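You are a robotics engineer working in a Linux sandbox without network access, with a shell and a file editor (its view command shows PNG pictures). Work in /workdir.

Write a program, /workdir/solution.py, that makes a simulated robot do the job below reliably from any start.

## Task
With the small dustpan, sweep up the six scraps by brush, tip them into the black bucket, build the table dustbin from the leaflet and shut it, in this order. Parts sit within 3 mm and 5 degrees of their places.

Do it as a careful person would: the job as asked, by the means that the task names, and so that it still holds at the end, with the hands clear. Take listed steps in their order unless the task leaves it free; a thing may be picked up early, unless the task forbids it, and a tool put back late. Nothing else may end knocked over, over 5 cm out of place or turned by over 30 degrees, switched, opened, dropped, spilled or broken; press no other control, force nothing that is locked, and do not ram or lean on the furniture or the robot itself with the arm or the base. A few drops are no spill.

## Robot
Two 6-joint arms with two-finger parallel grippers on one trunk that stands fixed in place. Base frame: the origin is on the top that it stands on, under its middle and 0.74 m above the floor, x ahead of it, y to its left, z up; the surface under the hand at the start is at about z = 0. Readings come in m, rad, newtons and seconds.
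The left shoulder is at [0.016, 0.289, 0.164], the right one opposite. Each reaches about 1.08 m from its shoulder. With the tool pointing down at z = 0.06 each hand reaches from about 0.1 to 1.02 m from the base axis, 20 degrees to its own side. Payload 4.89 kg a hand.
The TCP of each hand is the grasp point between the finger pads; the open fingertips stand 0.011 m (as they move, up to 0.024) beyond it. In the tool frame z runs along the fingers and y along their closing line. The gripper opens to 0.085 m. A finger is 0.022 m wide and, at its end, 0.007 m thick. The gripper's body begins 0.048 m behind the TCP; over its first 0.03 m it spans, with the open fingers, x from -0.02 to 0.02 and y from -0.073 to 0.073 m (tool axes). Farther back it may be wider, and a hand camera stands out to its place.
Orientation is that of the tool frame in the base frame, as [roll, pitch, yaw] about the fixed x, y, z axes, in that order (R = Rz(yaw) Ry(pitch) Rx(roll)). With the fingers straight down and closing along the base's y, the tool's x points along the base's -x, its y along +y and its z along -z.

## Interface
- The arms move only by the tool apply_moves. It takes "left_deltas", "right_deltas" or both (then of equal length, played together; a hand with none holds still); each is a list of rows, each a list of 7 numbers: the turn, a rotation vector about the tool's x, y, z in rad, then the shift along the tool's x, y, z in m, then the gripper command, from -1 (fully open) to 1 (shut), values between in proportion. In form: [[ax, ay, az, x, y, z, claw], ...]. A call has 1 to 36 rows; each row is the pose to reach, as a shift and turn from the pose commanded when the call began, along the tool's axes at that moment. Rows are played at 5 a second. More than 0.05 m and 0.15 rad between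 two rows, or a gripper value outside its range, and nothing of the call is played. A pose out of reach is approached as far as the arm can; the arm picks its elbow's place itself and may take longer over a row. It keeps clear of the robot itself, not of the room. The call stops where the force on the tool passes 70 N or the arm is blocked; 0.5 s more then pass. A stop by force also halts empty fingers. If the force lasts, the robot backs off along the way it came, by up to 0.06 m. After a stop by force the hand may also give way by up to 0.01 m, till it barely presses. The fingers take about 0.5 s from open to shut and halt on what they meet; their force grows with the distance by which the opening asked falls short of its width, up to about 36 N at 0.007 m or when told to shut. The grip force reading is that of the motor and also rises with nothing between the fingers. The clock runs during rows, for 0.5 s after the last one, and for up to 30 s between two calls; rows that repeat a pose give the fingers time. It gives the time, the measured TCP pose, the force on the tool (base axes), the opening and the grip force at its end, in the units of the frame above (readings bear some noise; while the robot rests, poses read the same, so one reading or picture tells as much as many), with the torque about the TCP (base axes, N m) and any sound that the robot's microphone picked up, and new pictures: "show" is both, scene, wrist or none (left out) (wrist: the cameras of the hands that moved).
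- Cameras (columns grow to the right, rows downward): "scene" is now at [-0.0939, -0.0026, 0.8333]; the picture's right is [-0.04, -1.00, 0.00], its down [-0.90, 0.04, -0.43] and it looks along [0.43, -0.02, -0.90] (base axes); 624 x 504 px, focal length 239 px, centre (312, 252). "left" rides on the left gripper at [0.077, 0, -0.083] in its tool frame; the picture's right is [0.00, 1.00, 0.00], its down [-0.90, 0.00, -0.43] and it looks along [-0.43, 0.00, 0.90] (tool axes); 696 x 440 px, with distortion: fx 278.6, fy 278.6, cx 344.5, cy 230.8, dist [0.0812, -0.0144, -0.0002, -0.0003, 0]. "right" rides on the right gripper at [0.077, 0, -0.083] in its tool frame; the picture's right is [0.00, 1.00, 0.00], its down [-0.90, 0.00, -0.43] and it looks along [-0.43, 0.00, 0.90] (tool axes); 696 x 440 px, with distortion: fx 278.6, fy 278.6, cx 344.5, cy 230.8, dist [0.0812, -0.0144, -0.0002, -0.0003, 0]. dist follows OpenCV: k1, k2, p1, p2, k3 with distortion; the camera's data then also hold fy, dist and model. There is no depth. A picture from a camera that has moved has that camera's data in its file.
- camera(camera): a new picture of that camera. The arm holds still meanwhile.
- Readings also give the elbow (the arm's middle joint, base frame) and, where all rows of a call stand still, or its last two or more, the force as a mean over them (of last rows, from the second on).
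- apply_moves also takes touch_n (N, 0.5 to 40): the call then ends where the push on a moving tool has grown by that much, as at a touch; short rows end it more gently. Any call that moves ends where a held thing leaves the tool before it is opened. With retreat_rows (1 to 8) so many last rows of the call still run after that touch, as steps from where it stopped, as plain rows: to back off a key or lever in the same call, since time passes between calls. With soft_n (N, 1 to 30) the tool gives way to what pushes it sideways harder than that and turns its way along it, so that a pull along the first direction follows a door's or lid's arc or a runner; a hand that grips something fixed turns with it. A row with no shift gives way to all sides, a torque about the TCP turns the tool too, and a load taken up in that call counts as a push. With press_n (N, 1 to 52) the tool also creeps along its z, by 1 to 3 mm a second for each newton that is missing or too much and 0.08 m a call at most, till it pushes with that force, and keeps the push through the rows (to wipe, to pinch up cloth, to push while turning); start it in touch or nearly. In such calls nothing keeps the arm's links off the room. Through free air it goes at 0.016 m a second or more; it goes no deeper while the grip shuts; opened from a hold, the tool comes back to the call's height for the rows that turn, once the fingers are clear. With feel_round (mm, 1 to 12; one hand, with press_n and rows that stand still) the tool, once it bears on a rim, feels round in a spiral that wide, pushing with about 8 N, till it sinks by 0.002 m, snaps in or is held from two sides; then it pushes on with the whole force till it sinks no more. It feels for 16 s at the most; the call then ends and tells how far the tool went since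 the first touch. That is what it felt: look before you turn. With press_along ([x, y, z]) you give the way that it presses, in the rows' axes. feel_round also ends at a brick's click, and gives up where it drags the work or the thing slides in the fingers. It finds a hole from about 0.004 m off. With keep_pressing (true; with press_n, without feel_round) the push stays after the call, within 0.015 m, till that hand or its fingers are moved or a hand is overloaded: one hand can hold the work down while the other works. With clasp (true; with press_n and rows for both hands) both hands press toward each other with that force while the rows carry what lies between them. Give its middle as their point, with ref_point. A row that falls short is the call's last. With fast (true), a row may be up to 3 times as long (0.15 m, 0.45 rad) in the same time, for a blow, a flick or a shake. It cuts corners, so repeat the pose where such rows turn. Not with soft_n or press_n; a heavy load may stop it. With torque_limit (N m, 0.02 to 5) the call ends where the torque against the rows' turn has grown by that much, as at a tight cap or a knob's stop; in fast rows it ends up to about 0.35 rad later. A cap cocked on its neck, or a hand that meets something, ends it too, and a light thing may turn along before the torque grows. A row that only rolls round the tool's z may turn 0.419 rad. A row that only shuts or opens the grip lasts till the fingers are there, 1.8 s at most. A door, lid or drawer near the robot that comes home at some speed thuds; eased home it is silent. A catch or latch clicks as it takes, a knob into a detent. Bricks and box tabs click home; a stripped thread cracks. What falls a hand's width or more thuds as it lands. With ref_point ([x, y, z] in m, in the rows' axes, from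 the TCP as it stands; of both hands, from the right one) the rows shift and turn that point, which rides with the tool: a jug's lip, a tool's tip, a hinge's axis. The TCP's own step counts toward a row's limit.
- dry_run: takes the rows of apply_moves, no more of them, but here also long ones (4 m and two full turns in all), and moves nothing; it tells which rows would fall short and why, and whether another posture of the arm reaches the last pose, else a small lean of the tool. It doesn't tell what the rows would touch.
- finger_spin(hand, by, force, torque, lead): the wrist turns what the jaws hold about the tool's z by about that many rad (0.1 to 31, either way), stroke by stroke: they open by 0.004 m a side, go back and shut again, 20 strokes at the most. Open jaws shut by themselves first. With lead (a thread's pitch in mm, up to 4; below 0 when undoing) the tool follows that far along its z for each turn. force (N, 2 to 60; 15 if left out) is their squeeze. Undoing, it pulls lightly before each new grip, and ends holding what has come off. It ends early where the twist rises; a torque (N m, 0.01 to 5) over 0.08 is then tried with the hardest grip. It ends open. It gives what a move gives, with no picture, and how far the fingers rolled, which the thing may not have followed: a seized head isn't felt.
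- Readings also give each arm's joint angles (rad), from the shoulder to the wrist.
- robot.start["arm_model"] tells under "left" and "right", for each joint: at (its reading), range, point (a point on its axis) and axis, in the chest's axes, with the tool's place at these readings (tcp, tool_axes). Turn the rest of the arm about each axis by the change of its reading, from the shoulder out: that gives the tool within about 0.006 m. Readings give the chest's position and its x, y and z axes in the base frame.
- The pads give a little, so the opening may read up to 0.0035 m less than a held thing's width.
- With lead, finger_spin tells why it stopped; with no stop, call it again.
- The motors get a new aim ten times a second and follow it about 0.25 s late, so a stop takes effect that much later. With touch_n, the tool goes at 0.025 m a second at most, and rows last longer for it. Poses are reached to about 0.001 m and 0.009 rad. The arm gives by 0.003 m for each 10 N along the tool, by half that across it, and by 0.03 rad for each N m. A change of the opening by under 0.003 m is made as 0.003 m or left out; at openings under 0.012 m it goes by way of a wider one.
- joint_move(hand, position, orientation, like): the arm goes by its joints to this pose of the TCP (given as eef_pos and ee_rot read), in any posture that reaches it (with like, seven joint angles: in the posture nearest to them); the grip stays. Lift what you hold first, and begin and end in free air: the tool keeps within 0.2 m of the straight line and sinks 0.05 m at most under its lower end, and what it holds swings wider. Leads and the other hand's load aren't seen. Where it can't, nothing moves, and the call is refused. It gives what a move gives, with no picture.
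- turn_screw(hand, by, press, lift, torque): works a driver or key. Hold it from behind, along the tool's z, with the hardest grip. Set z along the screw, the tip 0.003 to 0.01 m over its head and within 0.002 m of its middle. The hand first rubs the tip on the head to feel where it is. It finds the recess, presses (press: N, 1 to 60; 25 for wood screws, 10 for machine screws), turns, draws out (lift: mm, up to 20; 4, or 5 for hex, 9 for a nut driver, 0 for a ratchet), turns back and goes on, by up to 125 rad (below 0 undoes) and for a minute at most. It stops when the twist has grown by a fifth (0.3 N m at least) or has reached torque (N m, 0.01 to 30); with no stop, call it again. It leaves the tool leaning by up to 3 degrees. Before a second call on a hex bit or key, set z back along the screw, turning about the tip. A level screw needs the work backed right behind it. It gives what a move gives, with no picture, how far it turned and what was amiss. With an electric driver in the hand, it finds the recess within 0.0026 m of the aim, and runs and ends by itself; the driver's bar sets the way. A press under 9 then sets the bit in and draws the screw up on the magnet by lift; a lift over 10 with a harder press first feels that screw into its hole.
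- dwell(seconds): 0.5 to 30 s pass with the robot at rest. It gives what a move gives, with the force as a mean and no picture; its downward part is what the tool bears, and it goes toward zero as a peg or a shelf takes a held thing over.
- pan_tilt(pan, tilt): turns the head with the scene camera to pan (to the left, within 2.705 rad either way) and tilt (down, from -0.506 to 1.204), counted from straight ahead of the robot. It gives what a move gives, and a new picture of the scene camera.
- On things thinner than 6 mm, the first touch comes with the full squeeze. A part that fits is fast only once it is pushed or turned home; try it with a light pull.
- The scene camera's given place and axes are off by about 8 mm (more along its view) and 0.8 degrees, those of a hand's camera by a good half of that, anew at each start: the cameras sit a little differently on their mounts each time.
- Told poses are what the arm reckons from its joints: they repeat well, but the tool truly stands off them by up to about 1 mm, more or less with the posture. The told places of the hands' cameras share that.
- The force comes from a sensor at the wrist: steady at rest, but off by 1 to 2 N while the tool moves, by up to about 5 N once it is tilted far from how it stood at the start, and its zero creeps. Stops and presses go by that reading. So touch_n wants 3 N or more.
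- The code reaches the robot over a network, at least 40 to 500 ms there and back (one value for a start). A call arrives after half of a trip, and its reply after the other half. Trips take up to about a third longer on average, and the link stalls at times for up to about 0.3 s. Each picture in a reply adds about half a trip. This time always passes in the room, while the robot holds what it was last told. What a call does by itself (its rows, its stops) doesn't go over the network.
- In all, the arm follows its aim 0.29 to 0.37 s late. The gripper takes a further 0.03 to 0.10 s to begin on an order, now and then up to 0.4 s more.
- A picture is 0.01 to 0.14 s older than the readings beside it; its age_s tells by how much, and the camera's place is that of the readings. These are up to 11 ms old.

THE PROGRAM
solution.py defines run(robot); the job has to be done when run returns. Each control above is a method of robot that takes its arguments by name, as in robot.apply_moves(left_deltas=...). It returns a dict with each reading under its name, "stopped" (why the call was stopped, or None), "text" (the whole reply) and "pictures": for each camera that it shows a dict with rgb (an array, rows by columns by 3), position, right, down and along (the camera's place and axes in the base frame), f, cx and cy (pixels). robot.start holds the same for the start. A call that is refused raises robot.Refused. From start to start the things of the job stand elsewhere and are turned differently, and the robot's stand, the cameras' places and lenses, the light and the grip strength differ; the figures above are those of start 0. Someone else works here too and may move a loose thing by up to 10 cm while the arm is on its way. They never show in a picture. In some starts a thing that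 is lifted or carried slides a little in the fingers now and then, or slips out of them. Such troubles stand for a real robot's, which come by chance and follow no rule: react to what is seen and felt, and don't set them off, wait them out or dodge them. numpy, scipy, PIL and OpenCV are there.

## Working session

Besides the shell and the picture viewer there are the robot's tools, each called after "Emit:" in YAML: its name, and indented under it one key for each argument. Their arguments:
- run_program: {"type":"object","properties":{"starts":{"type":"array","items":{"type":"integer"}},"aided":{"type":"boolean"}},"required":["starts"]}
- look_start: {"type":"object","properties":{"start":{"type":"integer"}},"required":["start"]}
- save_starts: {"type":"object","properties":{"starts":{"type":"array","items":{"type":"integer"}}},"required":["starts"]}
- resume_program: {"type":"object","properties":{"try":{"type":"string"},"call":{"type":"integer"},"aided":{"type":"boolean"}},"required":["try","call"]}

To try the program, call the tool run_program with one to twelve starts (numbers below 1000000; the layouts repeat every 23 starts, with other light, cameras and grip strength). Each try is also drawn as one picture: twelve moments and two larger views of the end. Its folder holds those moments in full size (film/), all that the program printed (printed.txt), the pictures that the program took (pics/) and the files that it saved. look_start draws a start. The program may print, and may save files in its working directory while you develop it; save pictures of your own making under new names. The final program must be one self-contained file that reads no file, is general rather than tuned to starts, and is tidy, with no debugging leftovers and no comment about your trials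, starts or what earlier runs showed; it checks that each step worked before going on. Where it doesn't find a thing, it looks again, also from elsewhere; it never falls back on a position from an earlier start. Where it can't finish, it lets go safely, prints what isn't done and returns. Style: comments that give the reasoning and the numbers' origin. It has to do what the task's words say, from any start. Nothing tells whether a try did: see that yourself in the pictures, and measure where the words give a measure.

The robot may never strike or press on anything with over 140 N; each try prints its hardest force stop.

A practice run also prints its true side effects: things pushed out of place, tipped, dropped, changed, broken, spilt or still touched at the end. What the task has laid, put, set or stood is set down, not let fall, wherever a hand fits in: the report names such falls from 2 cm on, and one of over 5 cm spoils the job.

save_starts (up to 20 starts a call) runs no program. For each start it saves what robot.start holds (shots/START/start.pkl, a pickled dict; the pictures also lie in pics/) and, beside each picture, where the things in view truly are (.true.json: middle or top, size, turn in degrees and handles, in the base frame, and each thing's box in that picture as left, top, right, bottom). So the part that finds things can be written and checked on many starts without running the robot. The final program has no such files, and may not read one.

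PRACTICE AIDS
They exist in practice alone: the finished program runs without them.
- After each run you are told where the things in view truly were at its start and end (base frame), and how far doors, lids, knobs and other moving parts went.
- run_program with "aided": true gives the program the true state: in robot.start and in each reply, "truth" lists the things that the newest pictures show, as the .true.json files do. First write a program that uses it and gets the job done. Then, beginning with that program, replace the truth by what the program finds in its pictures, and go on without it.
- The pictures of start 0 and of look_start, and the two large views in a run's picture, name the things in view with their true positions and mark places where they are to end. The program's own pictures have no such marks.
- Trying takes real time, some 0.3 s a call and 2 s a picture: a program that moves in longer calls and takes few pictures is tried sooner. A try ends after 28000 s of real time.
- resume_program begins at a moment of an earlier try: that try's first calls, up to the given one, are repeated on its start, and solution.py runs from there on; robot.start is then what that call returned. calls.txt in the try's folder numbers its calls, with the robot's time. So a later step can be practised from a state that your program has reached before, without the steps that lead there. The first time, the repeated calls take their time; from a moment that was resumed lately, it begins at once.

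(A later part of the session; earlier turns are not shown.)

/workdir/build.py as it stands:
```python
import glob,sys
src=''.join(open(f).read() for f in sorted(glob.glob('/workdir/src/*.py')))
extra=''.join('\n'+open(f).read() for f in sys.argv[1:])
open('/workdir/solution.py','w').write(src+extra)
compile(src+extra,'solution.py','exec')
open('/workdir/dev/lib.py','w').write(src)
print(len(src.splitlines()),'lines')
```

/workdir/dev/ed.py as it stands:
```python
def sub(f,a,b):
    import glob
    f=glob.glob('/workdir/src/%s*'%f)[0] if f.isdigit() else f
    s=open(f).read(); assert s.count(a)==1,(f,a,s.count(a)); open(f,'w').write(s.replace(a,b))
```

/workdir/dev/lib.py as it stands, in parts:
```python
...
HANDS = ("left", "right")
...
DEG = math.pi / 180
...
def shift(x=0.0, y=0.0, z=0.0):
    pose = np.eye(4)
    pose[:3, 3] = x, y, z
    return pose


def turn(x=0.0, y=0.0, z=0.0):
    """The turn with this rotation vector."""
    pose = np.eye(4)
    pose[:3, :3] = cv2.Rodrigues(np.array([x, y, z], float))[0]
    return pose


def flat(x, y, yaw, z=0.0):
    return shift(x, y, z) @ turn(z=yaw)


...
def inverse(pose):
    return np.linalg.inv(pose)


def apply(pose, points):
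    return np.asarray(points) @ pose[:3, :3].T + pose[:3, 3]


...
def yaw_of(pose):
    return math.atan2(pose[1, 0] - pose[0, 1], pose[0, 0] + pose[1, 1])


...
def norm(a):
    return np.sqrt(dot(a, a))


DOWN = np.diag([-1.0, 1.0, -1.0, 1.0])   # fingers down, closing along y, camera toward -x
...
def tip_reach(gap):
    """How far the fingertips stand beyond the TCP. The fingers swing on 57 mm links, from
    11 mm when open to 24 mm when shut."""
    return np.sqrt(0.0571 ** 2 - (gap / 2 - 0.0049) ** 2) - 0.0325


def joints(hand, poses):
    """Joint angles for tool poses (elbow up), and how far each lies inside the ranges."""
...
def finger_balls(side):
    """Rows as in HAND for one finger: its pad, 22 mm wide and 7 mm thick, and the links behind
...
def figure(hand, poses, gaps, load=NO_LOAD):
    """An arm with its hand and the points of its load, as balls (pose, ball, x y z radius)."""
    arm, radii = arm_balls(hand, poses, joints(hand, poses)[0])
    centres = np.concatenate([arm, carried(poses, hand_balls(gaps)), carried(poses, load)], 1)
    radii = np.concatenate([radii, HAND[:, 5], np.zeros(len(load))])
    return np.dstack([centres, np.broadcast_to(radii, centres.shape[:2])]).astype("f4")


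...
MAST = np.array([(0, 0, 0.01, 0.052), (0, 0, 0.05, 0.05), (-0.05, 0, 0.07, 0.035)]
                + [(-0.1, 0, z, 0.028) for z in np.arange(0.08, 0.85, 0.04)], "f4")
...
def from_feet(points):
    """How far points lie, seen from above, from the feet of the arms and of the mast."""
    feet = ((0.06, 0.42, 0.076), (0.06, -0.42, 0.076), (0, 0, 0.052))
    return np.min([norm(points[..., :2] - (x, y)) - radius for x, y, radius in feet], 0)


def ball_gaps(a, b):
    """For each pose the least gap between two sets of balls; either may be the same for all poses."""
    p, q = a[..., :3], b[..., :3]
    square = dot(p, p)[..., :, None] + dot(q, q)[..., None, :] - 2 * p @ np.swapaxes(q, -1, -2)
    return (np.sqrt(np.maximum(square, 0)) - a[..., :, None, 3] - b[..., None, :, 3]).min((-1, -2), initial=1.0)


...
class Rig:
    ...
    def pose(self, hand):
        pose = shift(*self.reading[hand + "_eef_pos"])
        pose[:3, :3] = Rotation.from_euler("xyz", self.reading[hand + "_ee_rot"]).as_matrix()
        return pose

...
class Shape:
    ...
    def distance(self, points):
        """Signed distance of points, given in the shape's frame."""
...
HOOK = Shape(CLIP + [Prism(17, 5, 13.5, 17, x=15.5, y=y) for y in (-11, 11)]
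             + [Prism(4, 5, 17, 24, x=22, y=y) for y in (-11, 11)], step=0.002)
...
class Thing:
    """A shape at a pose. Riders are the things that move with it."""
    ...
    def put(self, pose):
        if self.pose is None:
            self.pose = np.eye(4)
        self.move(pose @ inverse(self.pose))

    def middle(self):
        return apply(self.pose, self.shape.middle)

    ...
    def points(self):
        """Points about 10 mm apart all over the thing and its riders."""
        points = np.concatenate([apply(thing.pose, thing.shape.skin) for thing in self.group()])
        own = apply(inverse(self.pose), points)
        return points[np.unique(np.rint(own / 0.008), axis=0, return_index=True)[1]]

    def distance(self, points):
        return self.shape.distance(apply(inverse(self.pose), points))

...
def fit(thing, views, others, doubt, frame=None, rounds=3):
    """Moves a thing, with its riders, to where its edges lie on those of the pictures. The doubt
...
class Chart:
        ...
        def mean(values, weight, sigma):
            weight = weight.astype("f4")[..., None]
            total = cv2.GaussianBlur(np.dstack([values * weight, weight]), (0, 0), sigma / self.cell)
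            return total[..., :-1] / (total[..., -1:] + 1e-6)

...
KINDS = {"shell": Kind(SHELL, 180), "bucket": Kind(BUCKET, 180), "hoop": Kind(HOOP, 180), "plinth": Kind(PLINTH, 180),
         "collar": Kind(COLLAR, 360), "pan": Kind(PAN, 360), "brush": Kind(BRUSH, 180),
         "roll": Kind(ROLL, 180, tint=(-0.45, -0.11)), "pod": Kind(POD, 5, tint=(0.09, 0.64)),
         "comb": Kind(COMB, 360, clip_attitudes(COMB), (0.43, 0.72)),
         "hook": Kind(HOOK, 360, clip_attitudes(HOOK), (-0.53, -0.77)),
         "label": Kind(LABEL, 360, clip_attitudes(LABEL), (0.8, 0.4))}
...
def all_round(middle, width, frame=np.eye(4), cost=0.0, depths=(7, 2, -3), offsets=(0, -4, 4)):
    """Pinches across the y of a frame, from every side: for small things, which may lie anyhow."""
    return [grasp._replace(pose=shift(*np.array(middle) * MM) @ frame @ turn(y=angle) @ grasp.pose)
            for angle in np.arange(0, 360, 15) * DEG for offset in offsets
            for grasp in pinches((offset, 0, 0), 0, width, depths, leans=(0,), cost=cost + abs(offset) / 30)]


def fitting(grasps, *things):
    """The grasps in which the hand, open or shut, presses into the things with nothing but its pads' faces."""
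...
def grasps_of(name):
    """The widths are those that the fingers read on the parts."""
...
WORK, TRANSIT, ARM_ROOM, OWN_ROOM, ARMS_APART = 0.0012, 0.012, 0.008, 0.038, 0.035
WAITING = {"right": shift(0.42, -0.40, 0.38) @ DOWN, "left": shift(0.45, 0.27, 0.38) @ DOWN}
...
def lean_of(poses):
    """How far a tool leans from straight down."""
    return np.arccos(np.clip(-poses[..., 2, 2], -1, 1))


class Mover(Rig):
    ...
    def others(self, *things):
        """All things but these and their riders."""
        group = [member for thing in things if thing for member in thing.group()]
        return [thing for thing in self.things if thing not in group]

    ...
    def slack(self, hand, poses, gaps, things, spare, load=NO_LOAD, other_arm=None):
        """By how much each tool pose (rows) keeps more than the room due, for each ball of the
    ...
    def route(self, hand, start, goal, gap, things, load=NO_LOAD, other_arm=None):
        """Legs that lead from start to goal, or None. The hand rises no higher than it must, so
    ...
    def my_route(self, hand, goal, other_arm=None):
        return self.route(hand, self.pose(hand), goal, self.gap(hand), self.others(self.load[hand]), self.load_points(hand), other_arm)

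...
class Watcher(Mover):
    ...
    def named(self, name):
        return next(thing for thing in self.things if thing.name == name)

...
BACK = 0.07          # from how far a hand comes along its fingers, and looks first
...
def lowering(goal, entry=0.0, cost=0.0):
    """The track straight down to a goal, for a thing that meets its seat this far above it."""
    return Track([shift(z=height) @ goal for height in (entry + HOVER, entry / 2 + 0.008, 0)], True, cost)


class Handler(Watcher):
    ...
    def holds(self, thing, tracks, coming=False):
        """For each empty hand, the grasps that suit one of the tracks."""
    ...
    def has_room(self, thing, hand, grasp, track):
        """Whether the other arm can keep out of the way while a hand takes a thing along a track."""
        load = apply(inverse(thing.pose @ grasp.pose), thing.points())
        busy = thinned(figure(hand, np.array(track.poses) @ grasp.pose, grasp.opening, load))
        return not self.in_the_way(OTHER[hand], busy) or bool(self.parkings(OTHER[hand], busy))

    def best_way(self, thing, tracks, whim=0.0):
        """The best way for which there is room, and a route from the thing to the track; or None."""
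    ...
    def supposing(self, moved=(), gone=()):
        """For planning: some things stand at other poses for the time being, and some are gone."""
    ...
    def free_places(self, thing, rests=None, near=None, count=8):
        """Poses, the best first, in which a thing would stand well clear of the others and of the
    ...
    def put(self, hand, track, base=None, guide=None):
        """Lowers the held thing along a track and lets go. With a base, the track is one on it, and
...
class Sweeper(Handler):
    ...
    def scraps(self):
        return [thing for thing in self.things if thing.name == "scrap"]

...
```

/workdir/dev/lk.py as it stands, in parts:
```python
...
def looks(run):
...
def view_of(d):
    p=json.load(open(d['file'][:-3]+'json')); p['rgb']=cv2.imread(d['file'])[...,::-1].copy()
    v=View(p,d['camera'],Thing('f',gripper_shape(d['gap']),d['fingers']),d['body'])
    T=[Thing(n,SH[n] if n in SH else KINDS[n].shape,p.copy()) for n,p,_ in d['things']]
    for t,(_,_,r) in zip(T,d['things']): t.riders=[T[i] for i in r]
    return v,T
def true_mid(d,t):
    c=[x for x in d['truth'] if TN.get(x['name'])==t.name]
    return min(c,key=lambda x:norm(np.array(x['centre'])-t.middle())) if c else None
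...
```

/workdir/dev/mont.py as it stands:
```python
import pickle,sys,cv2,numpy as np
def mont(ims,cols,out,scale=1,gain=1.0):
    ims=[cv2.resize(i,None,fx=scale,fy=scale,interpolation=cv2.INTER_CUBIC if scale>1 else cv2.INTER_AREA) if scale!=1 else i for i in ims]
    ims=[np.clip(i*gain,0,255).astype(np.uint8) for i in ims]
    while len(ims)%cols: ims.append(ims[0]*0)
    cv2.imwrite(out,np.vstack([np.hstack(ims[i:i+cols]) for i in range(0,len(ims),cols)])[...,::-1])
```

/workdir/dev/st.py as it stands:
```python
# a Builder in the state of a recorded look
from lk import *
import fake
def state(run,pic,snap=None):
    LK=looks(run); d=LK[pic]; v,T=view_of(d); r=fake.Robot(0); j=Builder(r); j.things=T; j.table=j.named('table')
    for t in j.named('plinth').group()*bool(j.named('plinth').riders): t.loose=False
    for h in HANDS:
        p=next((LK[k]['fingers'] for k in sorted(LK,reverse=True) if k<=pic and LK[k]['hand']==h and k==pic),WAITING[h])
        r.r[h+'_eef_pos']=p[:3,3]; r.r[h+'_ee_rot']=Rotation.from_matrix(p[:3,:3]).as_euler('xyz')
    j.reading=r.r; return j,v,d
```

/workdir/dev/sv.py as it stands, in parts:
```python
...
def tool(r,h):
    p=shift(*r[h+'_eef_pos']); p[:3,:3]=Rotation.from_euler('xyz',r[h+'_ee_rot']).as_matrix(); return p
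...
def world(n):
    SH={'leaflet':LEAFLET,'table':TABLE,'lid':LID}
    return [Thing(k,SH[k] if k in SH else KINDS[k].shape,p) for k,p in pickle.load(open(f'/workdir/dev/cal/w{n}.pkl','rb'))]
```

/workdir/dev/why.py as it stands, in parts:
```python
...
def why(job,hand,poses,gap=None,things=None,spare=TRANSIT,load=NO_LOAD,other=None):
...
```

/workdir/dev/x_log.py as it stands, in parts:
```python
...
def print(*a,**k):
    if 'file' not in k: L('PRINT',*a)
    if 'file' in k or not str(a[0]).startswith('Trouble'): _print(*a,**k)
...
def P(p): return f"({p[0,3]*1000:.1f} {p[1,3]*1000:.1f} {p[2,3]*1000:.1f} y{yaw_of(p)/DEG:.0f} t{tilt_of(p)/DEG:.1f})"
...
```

```bash
cd /workdir; export OMP_NUM_THREADS=1; python3 - <<'E'
import sys; sys.path.insert(0,'dev')
from ed import sub
sub('20','''# Balls round the gripper's body, its camera and its fingers, in the tool frame. A row holds x,
# y and its growth with half the gap, z and its growth with the fingertips' reach, and the radius.
HAND = np.concatenate([[(0, 0, 0, -0.098, 0, 0.036), (0, 0.026, 0, -0.088, 0, 0.024), (0, -0.026, 0, -0.088, 0, 0.024),
                        (0.077, 0, 0, -0.095, 0, 0.026), (0.05, 0, 0, -0.112, 0, 0.022)], finger_balls(-1), finger_balls(1)])''',
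'''# Balls round the gripper's body, its camera and its fingers, in the tool frame. A row holds x,
# y and its growth with half the gap, z and its growth with the fingertips' reach, and the radius.
# The camera sits on a collar of 53.5 mm radius, which begins 83 mm behind the TCP.
HAND = np.concatenate([[(0, 0, 0, -0.098, 0, 0.036), (0, 0.026, 0, -0.088, 0, 0.024), (0, -0.026, 0, -0.088, 0, 0.024),
                        (0.077, 0, 0, -0.095, 0, 0.026), (0.05, 0, 0, -0.112, 0, 0.022)],
                       [(0.043 * math.cos(angle), side * 0.043 * math.sin(angle), 0, -0.093, 0, 0.012)
                        for angle in np.array([35, 60, 120, 145, 168]) * DEG for side in (-1, 1)],
                       finger_balls(-1), finger_balls(1)])''')
E
python3 build.py dev/x_log.py; cat dev/why.py | head -30; cat dev/fake.py; cat dev/all.sh
```

```text
2480 lines
from lib import *
def why(job,hand,poses,gap=None,things=None,spare=TRANSIT,load=NO_LOAD,other=None):
    things=job.others(job.load[hand]) if things is None else things; gap=job.gap(hand) if gap is None else gap
    S=job.slack(hand,poses,gap,things,spare,load,other); nh=len(HAND)
    names=[f'arm{i+4}' for i in range(43)]+[f'hand{i}' for i in range(nh)]+['load']*len(load)+['joints','own','forearm','wrist','loadarm','mast','trunk','barred','other']
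    B=figure(hand,poses,gap,load)[:,4:]; out=[]
    for i,r in enumerate(S):
        if r.min()<0:
            c=r.argmin(); t=''
            if c<B.shape[1]: t=min(things,key=lambda t:t.distance(B[i,c:c+1,:3])[0]).name if things else ''
            if names[c]=='joints': q=joints(hand,poses[i:i+1])[0][0]; t=str(int(np.minimum(q-JOINT_LOW,JOINT_HIGH-q).argmin())+1)
            out.append(f'{i}:{names[c]}/{t}{r.min()*1000:.0f}')
    return f'n={len(poses)} '+' '.join(out[::1+len(out)//6])
import os,sys,pickle,time,traceback,types
sys.path.insert(0,'/workdir/dev')
import lib
from lib import *
from sv import world
from why import why
class Refused(Exception): pass
class Robot:
    Refused=Refused
    def __init__(s,n):
        s.start=pickle.load(open(f'/workdir/shots/{n}/start.pkl','rb')); s.r={k:v for k,v in s.start.items() if k!='pictures'}; s.width={h:0 for h in HANDS}; s.calls=0; s.rows=0
    def dry_run(s,**o): return dict(text='')
    def apply_moves(s,**o):
        s.calls+=1; r=dict(s.r,stopped=None,heard='snap' if o.get('press_n',0)>=10 else None)
        for h in HANDS:
            R=o.get(h+'_deltas')
            if not R: continue
            assert 1<=len(R)<=36; R=np.array(R); s.rows+=len(R)
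            P=np.array([nudge(np.r_[x[3:6],x[:3]]) for x in R]); Q=np.concatenate([[np.eye(4)],P]); D=inverse(Q[:-1])@Q[1:]
            if norm(D[:,:3,3]).max()>0.05 or norm(rotvec(D)).max()>0.15: raise Refused('row too long')
            p=shift(*r[h+'_eef_pos']); p[:3,:3]=Rotation.from_euler('xyz',r[h+'_ee_rot']).as_matrix(); s.path=(h,p@Q); p=p@P[-1]
            r[h+'_eef_pos']=p[:3,3]; r[h+'_ee_rot']=Rotation.from_matrix(p[:3,:3]).as_euler('xyz'); r[h+'_finger_gap']=max((1-R[-1,6])/2*FULL_GAP,s.width[h])
        s.r=r; return r
class Job(Builder):
    def __init__(s,robot,n): super().__init__(robot); s.n=n; s.pics=0; s.picks=[]; s.true=np.array(pickle.load(open(f'/workdir/dev/cal/s{n}.pkl','rb'))); s.strokes=0
    def look(s,hand): s.pics+=1; return types.SimpleNamespace(fingers=[Thing('f',None,s.pose(hand))],camera=np.eye(4))
    def take_stock(s,chart):
        s.things=world(s.n); s.table=s.named('table'); s.named('collar').riders=[s.named('lid')]
        if s.n==4: s.named('pan').put(flat(0.135,-0.635,165*DEG+math.pi)@shift(0,-0.0855))
    def follow_up(s,*a,**k): return True
    def inspect(s,t): s.look_at(t.middle(),0.17,3,(35,50)); s.inspected.append(t)
    def find(s,t): s.missing.remove(t)
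    def litter(s,*a): return list(s.true)
    def pan_is_empty(s): return True
    def pick(s,t,w):
        s.robot.width[w.hand]=0; g=s.grip
        def grip(h,gap):
            if gap==0: s.robot.width[h]=w.grasp.width
            return g(h,gap)
        s.grip=grip
        try: super().pick(t,w)
        finally: del s.grip
        s.picks.append(f'{t.name}:{w.hand[0]}{round(lean_of(s.pose(w.hand))/DEG)}/{round(lean_of(w.track.poses[-1]@w.grasp.pose)/DEG)}')
    def stage(s,thing,tracks,starts,ends,*a):
        r=super().stage(thing,tracks,starts,ends,*a)
        if os.environ.get('DBG'): print('  stage',thing.name,thing.middle().round(2),{h:(len(starts[h]),len(ends[h])) for h in HANDS},'->',[(round(float(t.cost),1),t.poses[-1][:2,3].round(2).tolist()) for t in r])
        return r
    def blockers(s,thing,test):
        r=super().blockers(thing,test)
        if os.environ.get('DBG'): print('  blockers',thing.name,[t.name for t in r])
        return r
    def let_go(s,h,g): s.robot.width[h]=0; super().let_go(h,g)
    def send(s,steps,**o):
        st=super().send(steps,**o); h,P=s.robot.path
        if len(steps)==1 and apart(P[0],P[-1])[0]>0.001:
            Q=lines(P,0.015); ts=[t for t in s.others(s.load[h]) if t.name!='scrap']; f=sys._getframe(1); fs=[]
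            while f: fs.append(f.f_code.co_name); f=f.f_back
            if 'run_legs' in fs:
                S=s.slack(h,Q,s.gap(h),ts,0,s.load_points(h),s.balls(OTHER[h])[0])
                if S[:,:-9].min()<-0.006 or S[:,-9:].min()<-0.012: print('  HIT',h,fs[3:7],why(s,h,Q,s.gap(h),ts,0,s.load_points(h),s.balls(OTHER[h])[0])[:150])
        if s.load[h] and s.load[h].name=='brush' and len(s.true):
            B=P@s.hold[h]
            if B[:,2,3].max()<0.008 and apart(B[0],B[-1])[0]>0.02:
                B=lines(B,0.003); sg=np.sign((B[-1,:3,3]-B[0,:3,3])@B[len(B)//2,:3,1]); s.strokes+=1
                rows=np.array([(b[0,3],b[1,3],yaw_of(b)+(sg<0)*math.pi) for b in B])
                s.true=np.c_[brushed(s.true[None,:,:2],rows[None])[0],np.zeros(len(s.true))]
                L=apply(inverse(s.named('pan').pose),s.true); s.true=s.true[~((L[:,1]>0.01)&(np.abs(L[:,0])<0.055))]
        return st
import os
_steps=lib.steps_of
def steps_of(job):
    S=list(_steps(job).items()); part=os.environ.get('PART','')
    return dict(S[:2] if part=='s' else S[:1]+[('x',lambda:setattr(job,'things',job.others(*job.scraps())))]+S[2:] if part=='b' else S)
lib.steps_of=steps_of
_p=print
lib.print=lambda t:_p(t.split(' Not done')[0])
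lib.blot_on=lambda *a:0
lib.mount_error=lambda v:np.eye(4); lib.Chart=lambda *a:None
lib.fit=lambda t,*a,**k:(1-abs(tilt_of(t.pose))*(t.name=='lid'),100)
if __name__=='__main__':
  for n in map(int,sys.argv[1:]):
    t0=time.time(); r=Robot(n); J=[]; lib.Builder=lambda robot:(J.append(Job(robot,n)),J[0])[1]
    print(f'--- {n}',flush=True)
    try: lib.run(r)
    except Exception: traceback.print_exc(limit=-3,file=sys.stdout)
    j=J[0]; pickle.dump([(t.name,t.pose) for t in j.things],open(f'/workdir/dev/out/e{n}.pkl','wb')); p=j.named('plinth').pose
    print(f'{time.time()-t0:.0f}s calls {r.calls} rows {r.rows} pics {j.pics} strokes {j.strokes} site {p[0,3]:.2f} {p[1,3]:.2f} {yaw_of(p)/DEG:.0f}',*j.picks,flush=True)
#!/bin/bash
export OMP_NUM_THREADS=1 OPENBLAS_NUM_THREADS=1; cd /workdir/dev; mkdir -p out
echo ${@:-$(seq 0 22)} | tr ' ' '\n' | xargs -P2 -I{} sh -c 'timeout 500 python3 fake.py {} > out/{}.txt 2>&1'
for n in ${@:-$(seq 0 22)}; do uniq out/$n.txt; done | cut -c1-420
```

```bash
cd /workdir/dev; export OMP_NUM_THREADS=1; cat sv.py | head -30; python3 - <<'E'
import pickle,numpy as np
from sv import world
from lib import *
for n in range(23):
    W=world(n)
    print(n,[(t.name,(t.middle()[:2]*1000).round().astype(int).tolist(),round(float(from_feet(t.middle()))*1000)) for t in W if t.name in KINDS and from_feet(t.middle())<0.1 and t.name not in('shell','bucket')], 'MISSING',[k for k in KINDS if k not in [t.name for t in W]])
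E
```

```text
import sys,pickle,glob,time,os
sys.path.insert(0,'/workdir/dev')
from lib import *
import lib
from mont import mont
from siftcal import campose
CAMERA_LEAN=math.atan2(0.43,0.903)
def mount_as_told(): return shift(0.077,0,-0.083)@turn(y=-CAMERA_LEAN)@turn(z=math.pi/2)
G85=gripper_shape(0.085)
def raw(n):
    s=pickle.load(open(glob.glob(f'/workdir/runs/00[89]_start{n}/survey.pkl')[0],'rb')); T={}
    for x in s:
        for t in x[2]: T[(t['name'],tuple(t['centre']))]=t
    return s,list(T.values())
def tool(r,h):
    p=shift(*r[h+'_eef_pos']); p[:3,:3]=Rotation.from_euler('xyz',r[h+'_ee_rot']).as_matrix(); return p
def body(r):
    B=[MAST]
    for h in HANDS:
        P=tool(r,h)[None]; c,rad=arm_balls(h,P,joints(h,P)[0]); B.append(np.c_[c[0],rad][:38])
    return np.concatenate(B)
def views(n):
    s,T=raw(n); f=f'/workdir/dev/cal/{n}.pkl'; cal=pickle.load(open(f,'rb')) if os.path.exists(f) else {}; out=[]
    for h in ('right','left'):
        vs=[View(x[1],campose(x[1]),Thing('f',G85,campose(x[1])@inverse(mount_as_told())),body(x[3])) for x in s if x[0]==h]
        if h not in cal: cal[h]=mount_error(vs); pickle.dump(cal,open(f,'wb'))
        for v in vs: v.camera=v.camera@cal[h]; v.hand=h
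        out+=vs
    return out,T
NAMES={'bin plinth':('plinth',PLINTH,(0,0)),'bin shell':('shell',SHELL,(0,0)),'black bucket':('bucket',BUCKET,(0,0)),'liner hoop':('hoop',HOOP,(0,0)),'lid collar':('collar',COLLAR,(0,0.0125)),
0 [] MISSING []
1 [('roll', [109, -70], 77)] MISSING []
2 [] MISSING []
3 [] MISSING []
4 [('hook', [151, -509], 52)] MISSING []
5 [] MISSING []
6 [('label', [135, -27], 86)] MISSING []
7 [] MISSING []
8 [] MISSING []
9 [] MISSING []
10 [] MISSING []
11 [] MISSING []
12 [] MISSING []
13 [] MISSING []
14 [('pan', [218, -375], 88)] MISSING []
15 [('pod', [122, 52], 81), ('label', [103, -51], 63)] MISSING []
16 [] MISSING []
17 [] MISSING []
18 [('pan', [217, -376], 87), ('label', [111, -48], 68)] MISSING []
19 [] MISSING []
20 [] MISSING []
21 [] MISSING []
22 [] MISSING []
```

```bash
cd /workdir/dev; export OMP_NUM_THREADS=1; python3 - <<'E'
from st import *
from why import why
LK=looks('048_start4'); k=max(LK)
j,v,d=state('048_start4',k)
h=j.named('hook'); h.put(flat(0.1502,-0.5099,-138*DEG))
for hand in HANDS:
    j.reading[hand+'_eef_pos']=WAITING[hand][:3,3]; j.reading[hand+'_ee_rot']=Rotation.from_matrix(DOWN[:3,:3]).as_euler('xyz')
print([(t.name,(t.middle()[:2]*1000).round().astype(int).tolist()) for t in j.things if norm(t.middle()-h.middle())<0.25])
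for gone in ([],j.scraps(),[t for t in j.things if t.loose and t is not h]+j.scraps()):
  with j.supposing(gone=gone):
    H=j.holds(h,[lowering(h.pose)],True); print({k:len(x) for k,x in H.items()},[(round(g.width*1000),round(lean_of(h.pose@g.pose)/DEG)) for g in H['right']][:12])
    pl=j.free_places(h,near=np.array([.33,-.15,0]),count=2)
    print('  way',j.best_way(h,[lowering(p) for p in pl[:8]]) is not None)
    for g in H['right'][:3]:
        print('   ',j.has_room(h,'right',g,lowering(h.pose)),j.my_route('right',h.pose@g.pose@shift(z=-BACK)) is not None, j.route('right',shift(z=.025)@h.pose@g.pose,shift(z=.025)@pl[0]@g.pose,g.width,j.others(h),apply(inverse(h.pose@g.pose),h.points())) is not None)
E
```

```text
[('pan', [134, -637]), ('comb', [310, -549]), ('hook', [144, -516]), ('scrap', [180, -317]), ('scrap', [168, -391]), ('scrap', [226, -365]), ('scrap', [222, -423]), ('scrap', [282, -339]), ('scrap', [286, -407])]
{'left': 0, 'right': 0} []
  way False
{'left': 0, 'right': 0} []
  way False
{'left': 0, 'right': 0} []
  way False
```

```bash
cd /workdir/dev; export OMP_NUM_THREADS=1; python3 - <<'E'
from st import *
from why import why
import collections
LK=looks('048_start4'); k=max(LK)
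j,v,d=state('048_start4',k)
h=j.named('hook'); h.put(flat(0.1502,-0.5099,-138*DEG)); j.things=j.others(*j.scraps())
for hand in HANDS:
    j.reading[hand+'_eef_pos']=WAITING[hand][:3,3]; j.reading[hand+'_ee_rot']=Rotation.from_matrix(DOWN[:3,:3]).as_euler('xyz')
extra=fitting(all_round((8.5,0,15),31,turn(z=math.pi/2),0.5,depths=(4,0),offsets=(0,)),Thing('hook',HOOK,np.eye(4)))
for name,G in (('old',grasps_of('hook')),('extra',extra)):
  for hand in HANDS:
    C=collections.Counter()
    for g in G:
        T=h.pose@g.pose
        if lean_of(T)>1.4: continue
        w=why(j,hand,np.array([T,T@shift(z=-BACK),shift(z=.025)@T]),g.opening,j.others(h),WORK)
        key=(round(g.width*1000),round(lean_of(T)/DEG),round(math.atan2(T[1,2],T[0,2])/DEG))
        S=j.slack(hand,np.array([T,T@shift(z=-BACK),shift(z=.025)@T]),g.opening,j.others(h),WORK).min()
        if S>-0.02 and S>C.get(key,(-1,''))[0]: C[key]=(round(S,3),w)
    print(name,hand); [print('  ',k,x) for k,x in sorted(C.items())]
E
```

```text
old left
   (30, 45, -138) (np.float64(-0.014), 'n=3 0:other/-14 2:other/-11')
   (30, 60, -138) (np.float64(-0.008), 'n=3 0:other/-6 1:arm29/lid-7 2:other/-8')
old right
   (30, 45, -138) (np.float64(-0.017), 'n=3 0:own/-17 2:own/-14')
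   (30, 60, -138) (np.float64(-0.01), 'n=3 0:own/-7 2:own/-10')
   (30, 75, -138) (np.float64(-0.011), 'n=3 0:hand13/brush-11 2:own/-7')
extra left
extra right
   (31, 30, 132) (np.float64(0.005), 'n=3 ')
   (31, 45, 132) (np.float64(-0.003), 'n=3 0:hand54/pan-3')
   (31, 60, 132) (np.float64(-0.009), 'n=3 0:hand36/pan-9')
   (31, 75, 132) (np.float64(-0.013), 'n=3 0:hand36/pan-13 1:hand23/pan-5 2:hand36/pan-1')
```

```bash
cd /workdir && for s in 7 10 12; do ./lg 048_start$s | grep -B3 -A2 "PRINT.*\(not where\|not click\)" | grep -v "RAISE\|\] lose\|\] find" | cut -c1-140; echo; done; ./lg 048_start4 | grep -B4 -A3 "STOPPED.*blocked" | cut -c1-250;  ./lg 048_start10 | grep -B4 -A3 "STOPPED.*blocked" | cut -c1-250
```

```text
[ 415 851] locate hook 0.34 (422.1 -457.0 -0.0 y27 t0.0) | T [ 0. -1. 0.] y-153.0 t0
[ 415 851] PRINT Trouble: the hook is not where it was.
[ 427 873] locate hook 0.47 (421.4 -457.9 0.0 y28 t0.0) | T [ 1. -0. -0.] y-153.0 t0
--
[ 439 896] locate hook 0.32 (435.9 -467.3 7.0 y-63 t90.0) | T [-0. 3. -4.] y-153.0 t0
[ 439 896] PRINT Trouble: the hook is not where it was.
[ 452 922] locate hook 0.57 (423.5 -456.4 -2.4 y28 t3.8) | T [-0. -1. 2.] y-153.0 t0
--
[ 464 944] locate hook 0.38 (421.8 -456.8 0.0 y28 t0.0) | T [ 1. -1. -0.] y-153.0 t0
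[ 464 944] PRINT Trouble: the hook is not where it was.
[ 476 970] locate hook 0.44 (421.2 -456.1 -0.0 y27 t0.0) | T [ 1. -2. 0.] y-153.0 t0
--
[ 488 992] locate hook 0.37 (422.5 -457.1 0.0 y27 t0.0) | T [-0. -1. -0.] y-153.0 t0
[ 488 992] PRINT Trouble: the hook is not where it was.
[ 500 1018] locate hook 0.44 (421.1 -456.1 0.0 y28 t0.0) | T [ 1. -2. 0.] y-153.0 t0

[ 197 333] fu shell pic39 NOT 0.16/342 d[-0. 0. 0.] 0.0deg (218.5 97.1 0.0 y72 t0.0) | T [74. 43. 0.] y-111.0 t0
[ 197 333] PRINT Trouble: the shell is not where it was.
[ 210 354] locate shell 0.52 (291.1 140.0 -0.0 y69 t0.0) | T [ 1. 0. -0.] y-111.0 t0

[ 165 268] fu shell pic32 NOT 0.10/315 d[ 0. -0. 0.] 0.0deg (201.8 167.6 0.0 y-21 t0.0) | T [-73. -15. 0.] y-21.0 t0
[ 165 268] PRINT Trouble: the shell is not where it was.
[ 182 296] locate shell 0.52 (127.7 153.8 -0.0 y-21 t0.0) | T [ 1. -1. 0.] y-21.0 t0
--
[ 492 828] press 25 left z0.1908 F[-1. 10. 22.] right z0.1922 F[ -3. -11. 22.]
[ 493 830] press 30 left z0.1906 F[-1. 14. 28.] right z0.1922 F[ -4. -15. 25.]
[ 504 844] fu plinth pic86 0.42/1875 d[-0.7 1.6 0. ] 0.2deg (241.0 -20.2 0.0 y-90 t0.0) | T [ 1. -1. -0.] y-89.0 t0
[ 504 844] PRINT Trouble: the hook does not click.
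[ 504 844] press hook
[ 513 863] press 5 left z0.1914 F[-1. 2. 4.] right z0.1924 F[-1. -1. 4.]

[ 244 437] put left to(322.9 42.4 44.9 y90 t0.0) plinth
[ 253 461] hold bucket pic45 0.39/131 0.73/136 SLID d[ 0.3 -6.6 5.4] r[5.8 0.3 0.2] (313.5 42.8 168.7 y90 t5.5) | T [ 0. 1. -0.] y-90.0 t6
[ 253 461] fu plinth pic45 NOT 0.43/369 d[-0. -0. 0.] 0.0deg (322.9 42.4 -1.1 y-90 t0.0) | T [-1. -1. 1.] y-90.0 t0
[ 253 461] fu plinth pic45 0.43/369 d[-0.5 -3. 0. ] 0.1deg (322.4 39.4 -1.1 y-91 t0.0) | T [-0. 2. 1.] y-90.0 t0
[ 254 464] STOPPED stopped in row 5 (left hand): the arm was blocked (forearm on something outside); the commanded pose is now the measured one
[ 254 464] RAISE Trouble the left hand stopped in row 5 (left hand): the arm was blocked (forearm on something outside); the commanded pose is now the measured one in put
[ 254 464] PRINT Trouble: the left hand stopped in row 5 (left hand): the arm was blocked (forearm on something outside); the commanded pose is now the measured one.
[ 259 477] feel left True left [ -1. -0.2 -10.6] F [-0. -1. -0.]
[ 361 619] press 15 left z0.1914 F[ 0. 7. 13.] right z0.1914 F[-2. -7. 14.]
[ 362 621] ==== 9 click the hook on (real 662s)
[ 362 621] seat hook 0.015
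[ 362 621] inspect hook
[ 379 649] STOPPED stopped in row 9 (right hand): the arm was blocked (forearm on something outside); the commanded pose is now the measured one
[ 379 649] RAISE Trouble the right hand stopped in row 9 (right hand): the arm was blocked (forearm on something outside); the commanded pose is now the measured one in t
[ 379 649] PRINT Trouble: the right hand stopped in row 9 (right hand): the arm was blocked (forearm on something outside); the commanded pose is now the measured one.
[ 379 649] inspect hook
```

```bash
cd /workdir/dev; export OMP_NUM_THREADS=1; ls ../runs/048_start4 | head -30 | tr '\n' ' '; python3 - <<'E'
from lk import *
for run,ks in (('048_start4',(45,)),('048_start10',range(66,74))):
  LK=looks(run)
  for k in ks:
    d=LK[k]; v,T=view_of(d); h=d['hand']; P=d['fingers'][None]
    b=figure(h,P,d['gap'])[0]; print(run,k,h,P[0,:3,3].round(3),P[0,:3,2].round(2),joints(h,P)[0].round(2), 'elbow',b[24,:3].round(2),'j4',b[33,:3].round(2))
    for t in T:
        dist=t.distance(b[4:47,:3])-b[4:47,3]
        if dist.min()<0.05: print('   ',t.name,dist.min().round(3),dist.argmin()+4,b[dist.argmin()+4].round(3))
    print('    other',ball_gaps(b[4:],d['body'][len(MAST)+38:]).round(3),'mast',ball_gaps(b[4:],MAST).round(3))
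E
cd ..; ./lg 048_start10 | sed -n '/==== 9/,/pick hook/p' | cut -c1-120; grep -E "^ *3(6[2-9]|7[0-9]|80)\b" runs/048_start10/calls.txt | tr '\n' ';'
```

```text
calls.txt film film.png log.txt looks.pkl pics printed.txt snap2.pkl snap3.pkl snap4.pkl snap5.pkl snap6.pkl snap7.pkl snap8.pkl snap9.pkl solution.py 048_start4 45 left [0.276 0.043 0.306] [ 0.12  0.01 -0.99] [[ 0.79 -0.21  1.89  1.75  1.66 -0.79]] elbow [-0.01  0.48  0.58] j4 [0.27 0.2  0.54]
    table 0.015 20 [-0.017  0.469  0.579  0.058]
    other 0.273 mast 0.223
048_start10 66 right [ 0.339 -0.051  0.077] [-0.08 -0.4  -0.91] [[0.76 0.31 1.91 1.87 1.81 2.55]] elbow [ 0.15 -0.33  0.57] j4 [ 0.38 -0.11  0.33]
    lid 0.019 37 [ 0.294 -0.024  0.332  0.043]
    other 0.171 mast 0.186
048_start10 67 right [ 0.339 -0.051  0.078] [-0.07 -0.41 -0.91] [[0.76 0.31 1.9  1.86 1.82 2.56]] elbow [ 0.15 -0.33  0.57] j4 [ 0.38 -0.11  0.33]
    lid 0.021 37 [ 0.293 -0.022  0.333  0.043]
    other 0.169 mast 0.185
048_start10 68 right [ 0.338 -0.102  0.078] [-0.07  0.4  -0.91] [[ 0.27 -0.04  2.46  2.46  1.15 -1.46]] elbow [ 0.04 -0.42  0.59] j4 [ 0.29 -0.35  0.29]
    other 0.377 mast 0.181
048_start10 69 right [ 0.359 -0.077  0.077] [-0.41 -0.   -0.91] [[ 0.45  0.25  1.98  1.85  1.39 -2.72]] elbow [ 0.15 -0.37  0.58] j4 [ 0.43 -0.23  0.34]
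    other 0.27 mast 0.191
048_start10 70 right [ 0.365 -0.081  0.1  ] [-0.26  0.04 -0.97] [[0.46 0.14 2.06 1.98 1.42 0.6 ]] elbow [ 0.11 -0.39  0.58] j4 [ 0.4  -0.25  0.36]
    other 0.271 mast 0.191
048_start10 71 right [ 0.348 -0.078  0.057] [-0.26  0.04 -0.97] [[0.48 0.19 2.13 2.11 1.42 0.62]] elbow [ 0.13 -0.38  0.58] j4 [ 0.38 -0.25  0.31]
    lid 0.032 38 [ 0.324 -0.133  0.312  0.043]
    other 0.284 mast 0.192
048_start10 72 right [ 0.415 -0.092  0.057] [-0.26  0.04 -0.97] [[0.4  0.28 2.01 2.06 1.44 0.55]] elbow [ 0.17 -0.37  0.57] j4 [ 0.44 -0.26  0.31]
    other 0.297 mast 0.187
048_start10 73 right [ 0.434 -0.095  0.1  ] [-0.27  0.04 -0.96] [[0.37 0.24 1.93 1.93 1.43 0.52]] elbow [ 0.15 -0.38  0.58] j4 [ 0.45 -0.26  0.36]
    other 0.291 mast 0.186
[ 362 621] ==== 9 click the hook on (real 662s)
[ 362 621] seat hook 0.015
[ 362 621] inspect hook
[ 379 649] STOPPED stopped in row 9 (right hand): the arm was blocked (forearm on something outside); the commanded pose
[ 379 649] RAISE Trouble the right hand stopped in row 9 (right hand): the arm was blocked (forearm on something outside
[ 379 649] PRINT Trouble: the right hand stopped in row 9 (right hand): the arm was blocked (forearm on something outsid
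[ 379 649] inspect hook
[ 392 667] locate hook 0.52 (341.1 -77.4 -0.0 y171 t0.0) | T [0. 0. 0.] y-9.0 t0
[ 392 667] bring hook
[ 392 667] pick hook <right w30 c1.34 at[-6. 0. 32.] lean15>
362 620.9 s apply_moves;363 621.3 s dry_run;364 622.6 s apply_moves;365 626.4 s apply_moves;366 628.5 s apply_moves;367 630.5 s apply_moves;368 632.4 s apply_moves;369 632.5 s camera;370 632.8 s dry_run;371 635.9 s apply_moves;372 637.1 s apply_moves;373 637.2 s dry_run;374 639.3 s apply_moves;375 645.1 s apply_moves;376 646.2 s apply_moves;377 646.3 s camera;378 646.6 s dry_run;379 648.9 s apply_moves;380 649.1 s dry_run;
```

```bash
cd /workdir/dev; export OMP_NUM_THREADS=1; grep -c camera <(head -378 ../runs/048_start10/calls.txt); python3 - <<'E'
from lk import *
import subprocess
n=int(subprocess.check_output("head -378 ../runs/048_start10/calls.txt | grep -c camera",shell=True))
LK=looks('048_start10')
for k in (n-1,n,n+1):
    d=LK[k]; v,T=view_of(d); h=d['hand']; P=d['fingers'][None]
    b=figure(h,P,d['gap'])[0]; print(k,h,P[0,:3,3].round(3),P[0,:3,2].round(2),joints(h,P)[0].round(2), 'elbow',b[24,:3].round(2),'j4',b[33,:3].round(2))
    for t in T:
        dist=t.distance(b[4:47,:3])-b[4:47,3]
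        if dist.min()<0.05: print('   ',t.name,dist.min().round(3),dist.argmin()+4,b[dist.argmin()+4].round(3))
print([ (t.name,t.pose[:3,3].round(3),round(yaw_of(t.pose)/DEG,1)) for t in T if t.name in('table','leaflet','plinth')])
for s in (1,2,3,4,6,7,8,9,10,11,12):
    L=looks(f'048_start{s}'); d=L[max(L)]; p=[p for n,p,_ in d['things'] if n=='table'][0]; print(s,p[:2,3].round(3),round(yaw_of(p)/DEG,1),end=' | ')
E
```

```text
66
65 right [ 0.338 -0.101  0.078] [-0.07  0.41 -0.91] [[ 0.27 -0.04  2.46  2.46  1.14 -1.46]] elbow [ 0.04 -0.42  0.59] j4 [ 0.29 -0.35  0.29]
66 right [ 0.339 -0.051  0.077] [-0.08 -0.4  -0.91] [[0.76 0.31 1.91 1.87 1.81 2.55]] elbow [ 0.15 -0.33  0.57] j4 [ 0.38 -0.11  0.33]
    lid 0.019 37 [ 0.294 -0.024  0.332  0.043]
67 right [ 0.339 -0.051  0.078] [-0.07 -0.41 -0.91] [[0.76 0.31 1.9  1.86 1.82 2.56]] elbow [ 0.15 -0.33  0.57] j4 [ 0.38 -0.11  0.33]
    lid 0.021 37 [ 0.293 -0.022  0.333  0.043]
[('table', array([ 0.321, -0.072,  0.   ]), 0.0), ('leaflet', array([ 0.615, -0.105,  0.   ]), 1.0), ('plinth', array([ 0.196, -0.077, -0.   ]), -90.0)]
1 [0.321 0.075] 0.0 | 2 [0.321 0.027] 0.0 | 3 [0.324 0.03 ] 0.0 | 4 [ 0.291 -0.123] 0.0 | 6 [0.321 0.126] 0.0 | 7 [ 0.315 -0.072] -0.5 | 8 [ 0.321 -0.021] 0.0 | 9 [ 0.321 -0.072] 0.0 | 10 [ 0.321 -0.072] 0.0 | 11 [0.324 0.027] 0.0 | 12 [ 0.321 -0.021] 0.0 | 
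```

```bash
cd /workdir/dev; export OMP_NUM_THREADS=1; cat > sl2.py <<'E'
from lk import *
import collections
GRIP=(0.001,0.0005,0.0002,0.02,0.02,0.005); STILL=(0.0004,0.0005,0.0004,0.02,0.02,0.005)
E=collections.defaultdict(list)
for s in sys.argv[1:]:
    LK=looks(s); first=True
    for k in sorted(LK):
        d=LK[k]
        if d['load'] is None: first=True; continue
        v,T=view_of(d); t=T[d['load']]; tm=true_mid(d,t); tool=d['fingers']; O=[x for x in T if x.name!='table']
        if not tm: continue
        c=apply(inverse(tool),np.array(tm['centre'])); pads=tool@shift(z=tip_reach(d['gap'])-0.006)
        g=-tool[2,:3]
        if first:
            sh,n=fit(t,[v],O,GRIP,pads); ref=inverse(tool)@t.pose; c0=c; g0=g; first=False
            mid=apply(inverse(t.pose),np.array(tm['centre'])); m0=apply(ref,mid); continue
        down=g+g0; frame=pads@turn(y=math.atan2(down[0],down[2]))
        F=[]
        for doubt in (STILL,(0.0005+0.002*norm(g-g0),0.001,0.004,0.04,0.05,0.02)):
            t.put(tool@ref); F.append((*fit(t,[v],O,doubt,frame),inverse(tool)@t.pose))
        a,b=F; err=[(apply(f[2],mid)-c)*1000 for f in F]
        gain=min(b[0]-a[0],b[0]*b[1]/a[1]-a[0]); slid=gain>0.08
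        e=err[slid]; E[t.name].append(e)
        if slid or norm(e)>2.2: print(s[-2:],t.name,k,f'{a[0]:.2f}/{a[1]} {b[0]:.2f}/{b[1]} gain {gain:.2f}','SLID' if slid else '    ','still',err[0].round(1),'slid',err[1].round(1))
        if slid: ref=b[2]; g0=g
for n,e in E.items(): print(n,len(e),np.sqrt(np.mean(np.square(e),0)).round(1),np.abs(e).max(0).round(1))
E
python3 sl2.py 048_start{1,2,3,4,6,7,8,9,10,11,12}
```

```text
Traceback (most recent call last):
  File "/workdir/dev/sl2.py", line 23, in <module>
    e=err[slid]; E[t.name].append(e)
      ~~~^^^^^^
TypeError: list indices must be integers or slices, not numpy.bool
```

```bash
cd /workdir/dev; export OMP_NUM_THREADS=1; sed -i 's/slid=gain>0.08/slid=bool(gain>0.08)/' sl2.py; python3 sl2.py 048_start{1,2,3,4,6,7,8,9,10,11,12}
```

```text
t1 roll 27 0.34/140 0.62/140 gain 0.28 SLID still [ 0.2  0.5 -4.3] slid [ 0.8  0.5 -0.3]
t1 collar 72 0.32/275 0.39/260 gain 0.05      still [ 0.3 -0.2  2.8] slid [ 0.7 -0.6 -0.9]
t1 collar 73 0.27/274 0.45/260 gain 0.16 SLID still [1.  0.2 2.7] slid [ 1.2 -0.2 -0.7]
t1 comb 92 0.38/223 0.48/211 gain 0.07      still [ 2.5  0.5 -1.5] slid [2.3 2.6 2.5]
t1 label 99 0.51/82 0.91/99 gain 0.40 SLID still [-3.3  0.2 -2.1] slid [-2.9  0.3  2.3]
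t1 label 100 0.69/99 0.75/102 gain 0.06      still [-2.1 -0.2  2. ] slid [-0.5 -0.2 -0.3]
t2 roll 36 0.49/140 0.59/141 gain 0.09 SLID still [ 0.4  0.2 -0. ] slid [ 2.2  0.7 -2.1]
t2 bucket 50 0.44/131 0.61/131 gain 0.17 SLID still [-1.2  0.7 -3.1] slid [-1.5  0.5  1.7]
t2 collar 76 0.30/327 0.47/315 gain 0.16 SLID still [ 1.2 -0.   0.6] slid [ 1.1 -0.9 -2.1]
t2 collar 77 0.50/315 0.50/315 gain -0.00      still [ 0.4 -1.7 -2. ] slid [ 0.4 -1.7 -2. ]
t2 hook 119 0.33/177 0.65/119 gain 0.11 SLID still [ 0.8 -0.3 -0.5] slid [-0.4 -0.5 -3.8]
t2 hook 124 0.51/150 0.53/156 gain 0.02      still [1.2 1.6 1.2] slid [ 2.3  0.5 -0.3]
t2 hook 125 0.50/150 0.59/156 gain 0.09 SLID still [1.2 1.  0.7] slid [ 1.6  0.1 -1.8]
t2 hook 139 0.54/153 0.60/153 gain 0.06      still [ 2.8  0.9 -1.8] slid [ 1.7  1.  -0.3]
t2 hook 147 0.43/151 0.64/158 gain 0.21 SLID still [-1.8 -1.2 -4.3] slid [-0.6 -0.3 -0.2]
t2 label 161 0.52/104 0.62/102 gain 0.09 SLID still [-0.3  0.9  0.4] slid [-1.1  1.2 -1.9]
t2 label 165 0.53/86 0.79/91 gain 0.26 SLID still [-1.  -0.3  0.6] slid [-3.3 -0.6  3.8]
t2 label 182 0.51/137 0.60/142 gain 0.09 SLID still [ 0.2  0.4 -0.6] slid [ 0.6  0.4 -0.3]
t2 label 187 0.49/85 0.67/94 gain 0.18 SLID still [ 0.8  0.2 -0.1] slid [ 4.6 -0.6 -5. ]
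t3 pod 42 0.56/83 0.66/83 gain 0.10 SLID still [ 0.2  1.  -0.4] slid [-0.2  1.2  0.7]
t3 shell 46 0.69/259 0.68/260 gain -0.00      still [-2.5 -2.  -0.5] slid [-2.5 -2.  -0.5]
t3 bucket 50 0.71/119 0.72/119 gain 0.01      still [-0.2  2.3 -0.7] slid [-0.2  2.7 -1.2]
t3 label 107 0.44/142 0.56/144 gain 0.12 SLID still [ 0.5 -0.   0.4] slid [ 1.6  0.3 -0.6]
t4 plinth 22 0.49/394 0.65/400 gain 0.16 SLID still [ 0.8  1.  -3.6] slid [ 0.3  2.2 -0.4]
t4 bucket 45 0.38/131 0.72/136 gain 0.35 SLID still [-1.4  5.1 -3.6] slid [-0.8 -0.6  0.3]
t6 roll 18 0.63/140 0.63/140 gain 0.01      still [ 0.7 -2.1  0.1] slid [ 0.6 -2.1  0.2]
t7 label 124 0.61/87 0.69/90 gain 0.08 SLID still [-0.2  0.1  0.1] slid [ 1.2  0.6 -2.7]
t9 plinth 18 0.51/384 0.62/390 gain 0.11 SLID still [ 0.2 -0.3  0.6] slid [0.2 0.1 2.1]
t9 roll 23 0.39/141 0.65/146 gain 0.26 SLID still [ 1.6  0.  -1.5] slid [-0.2 -0.5  0.9]
t9 pod 35 0.56/84 0.66/84 gain 0.10 SLID still [-0.6  0.9 -0.3] slid [-1.1  0.9  0.9]
t9 collar 75 0.23/376 0.48/355 gain 0.23 SLID still [-0.  -1.2  1.2] slid [ 0.5 -1.2 -2.8]
t9 collar 76 0.48/356 0.49/356 gain 0.00      still [ 0.4 -1.2 -2.4] slid [ 0.4 -1.2 -2.5]
t9 collar 77 0.45/346 0.48/346 gain 0.03      still [-0.7 -0.6 -2.2] slid [-0.6 -0.7 -2.6]
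t9 comb 99 0.52/230 0.62/236 gain 0.10 SLID still [0.3 0.1 0.9] slid [-1.5  0.   2.7]
t9 label 118 0.46/124 0.61/125 gain 0.15 SLID still [ 0.2  0.7 -0. ] slid [-0.5 -0.1  0.7]
10 shell 45 0.48/286 0.50/293 gain 0.02      still [ 0.6 -0.1 -2.3] slid [ 0.4 -0.3  0.2]
10 shell 48 0.49/286 0.50/293 gain 0.01      still [ 0.8  0.  -2.5] slid [ 0.7 -0.2  0. ]
10 collar 63 0.34/401 0.39/393 gain 0.04      still [ 0.  -2.1  3. ] slid [ 0.  -1.7  0.3]
10 comb 83 0.44/236 0.56/231 gain 0.11 SLID still [ 1.6 -0.3 -4. ] slid [-0.3  0.1  0.1]
10 label 95 0.47/78 0.85/78 gain 0.38 SLID still [-0.1 -0.2  1.2] slid [ 3.1 -0.3 -2.5]
10 label 96 0.86/83 0.89/83 gain 0.02      still [ 3.1 -0.2 -3.5] slid [ 3.5 -0.4 -3.9]
12 plinth 18 0.51/389 0.61/392 gain 0.10 SLID still [-0.8  0.6 -0.1] slid [-0.8  0.9  1.3]
12 hook 81 0.62/158 0.73/159 gain 0.10 SLID still [ 0.5 -0.2 -0.5] slid [-0.7 -0.2  1.2]
12 hook 82 0.72/159 0.74/159 gain 0.01      still [-1.4  0.1  2.1] slid [-1.8  0.1  2.6]
12 label 115 0.65/96 0.75/96 gain 0.09 SLID still [ 0.7 -0.5  0.3] slid [ 0.1 -0.4  1.5]
12 label 119 0.56/79 0.79/81 gain 0.23 SLID still [ 2.1 -0.2 -2.2] slid [-0.1  0.3  1.1]
plinth 9 [0.6 1.  0.9] [1.4 2.2 2.1]
roll 27 [0.8 0.9 0.8] [2.2 2.1 2.1]
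shell 24 [0.8 0.8 1. ] [2.5 2.  2.5]
pod 14 [0.9 0.7 0.4] [1.5 1.2 0.9]
bucket 27 [0.7 1.  0.8] [1.5 2.3 1.7]
hoop 24 [0.8 0.7 0.5] [1.8 1.2 1.1]
collar 26 [0.7 1.  1.5] [1.5 2.1 3. ]
hook 33 [1.  0.5 1.3] [2.8 1.6 3.8]
comb 11 [1.  0.4 1. ] [2.5 0.6 2.7]
label 48 [1.3 0.5 1.4] [4.6 1.2 5. ]
```

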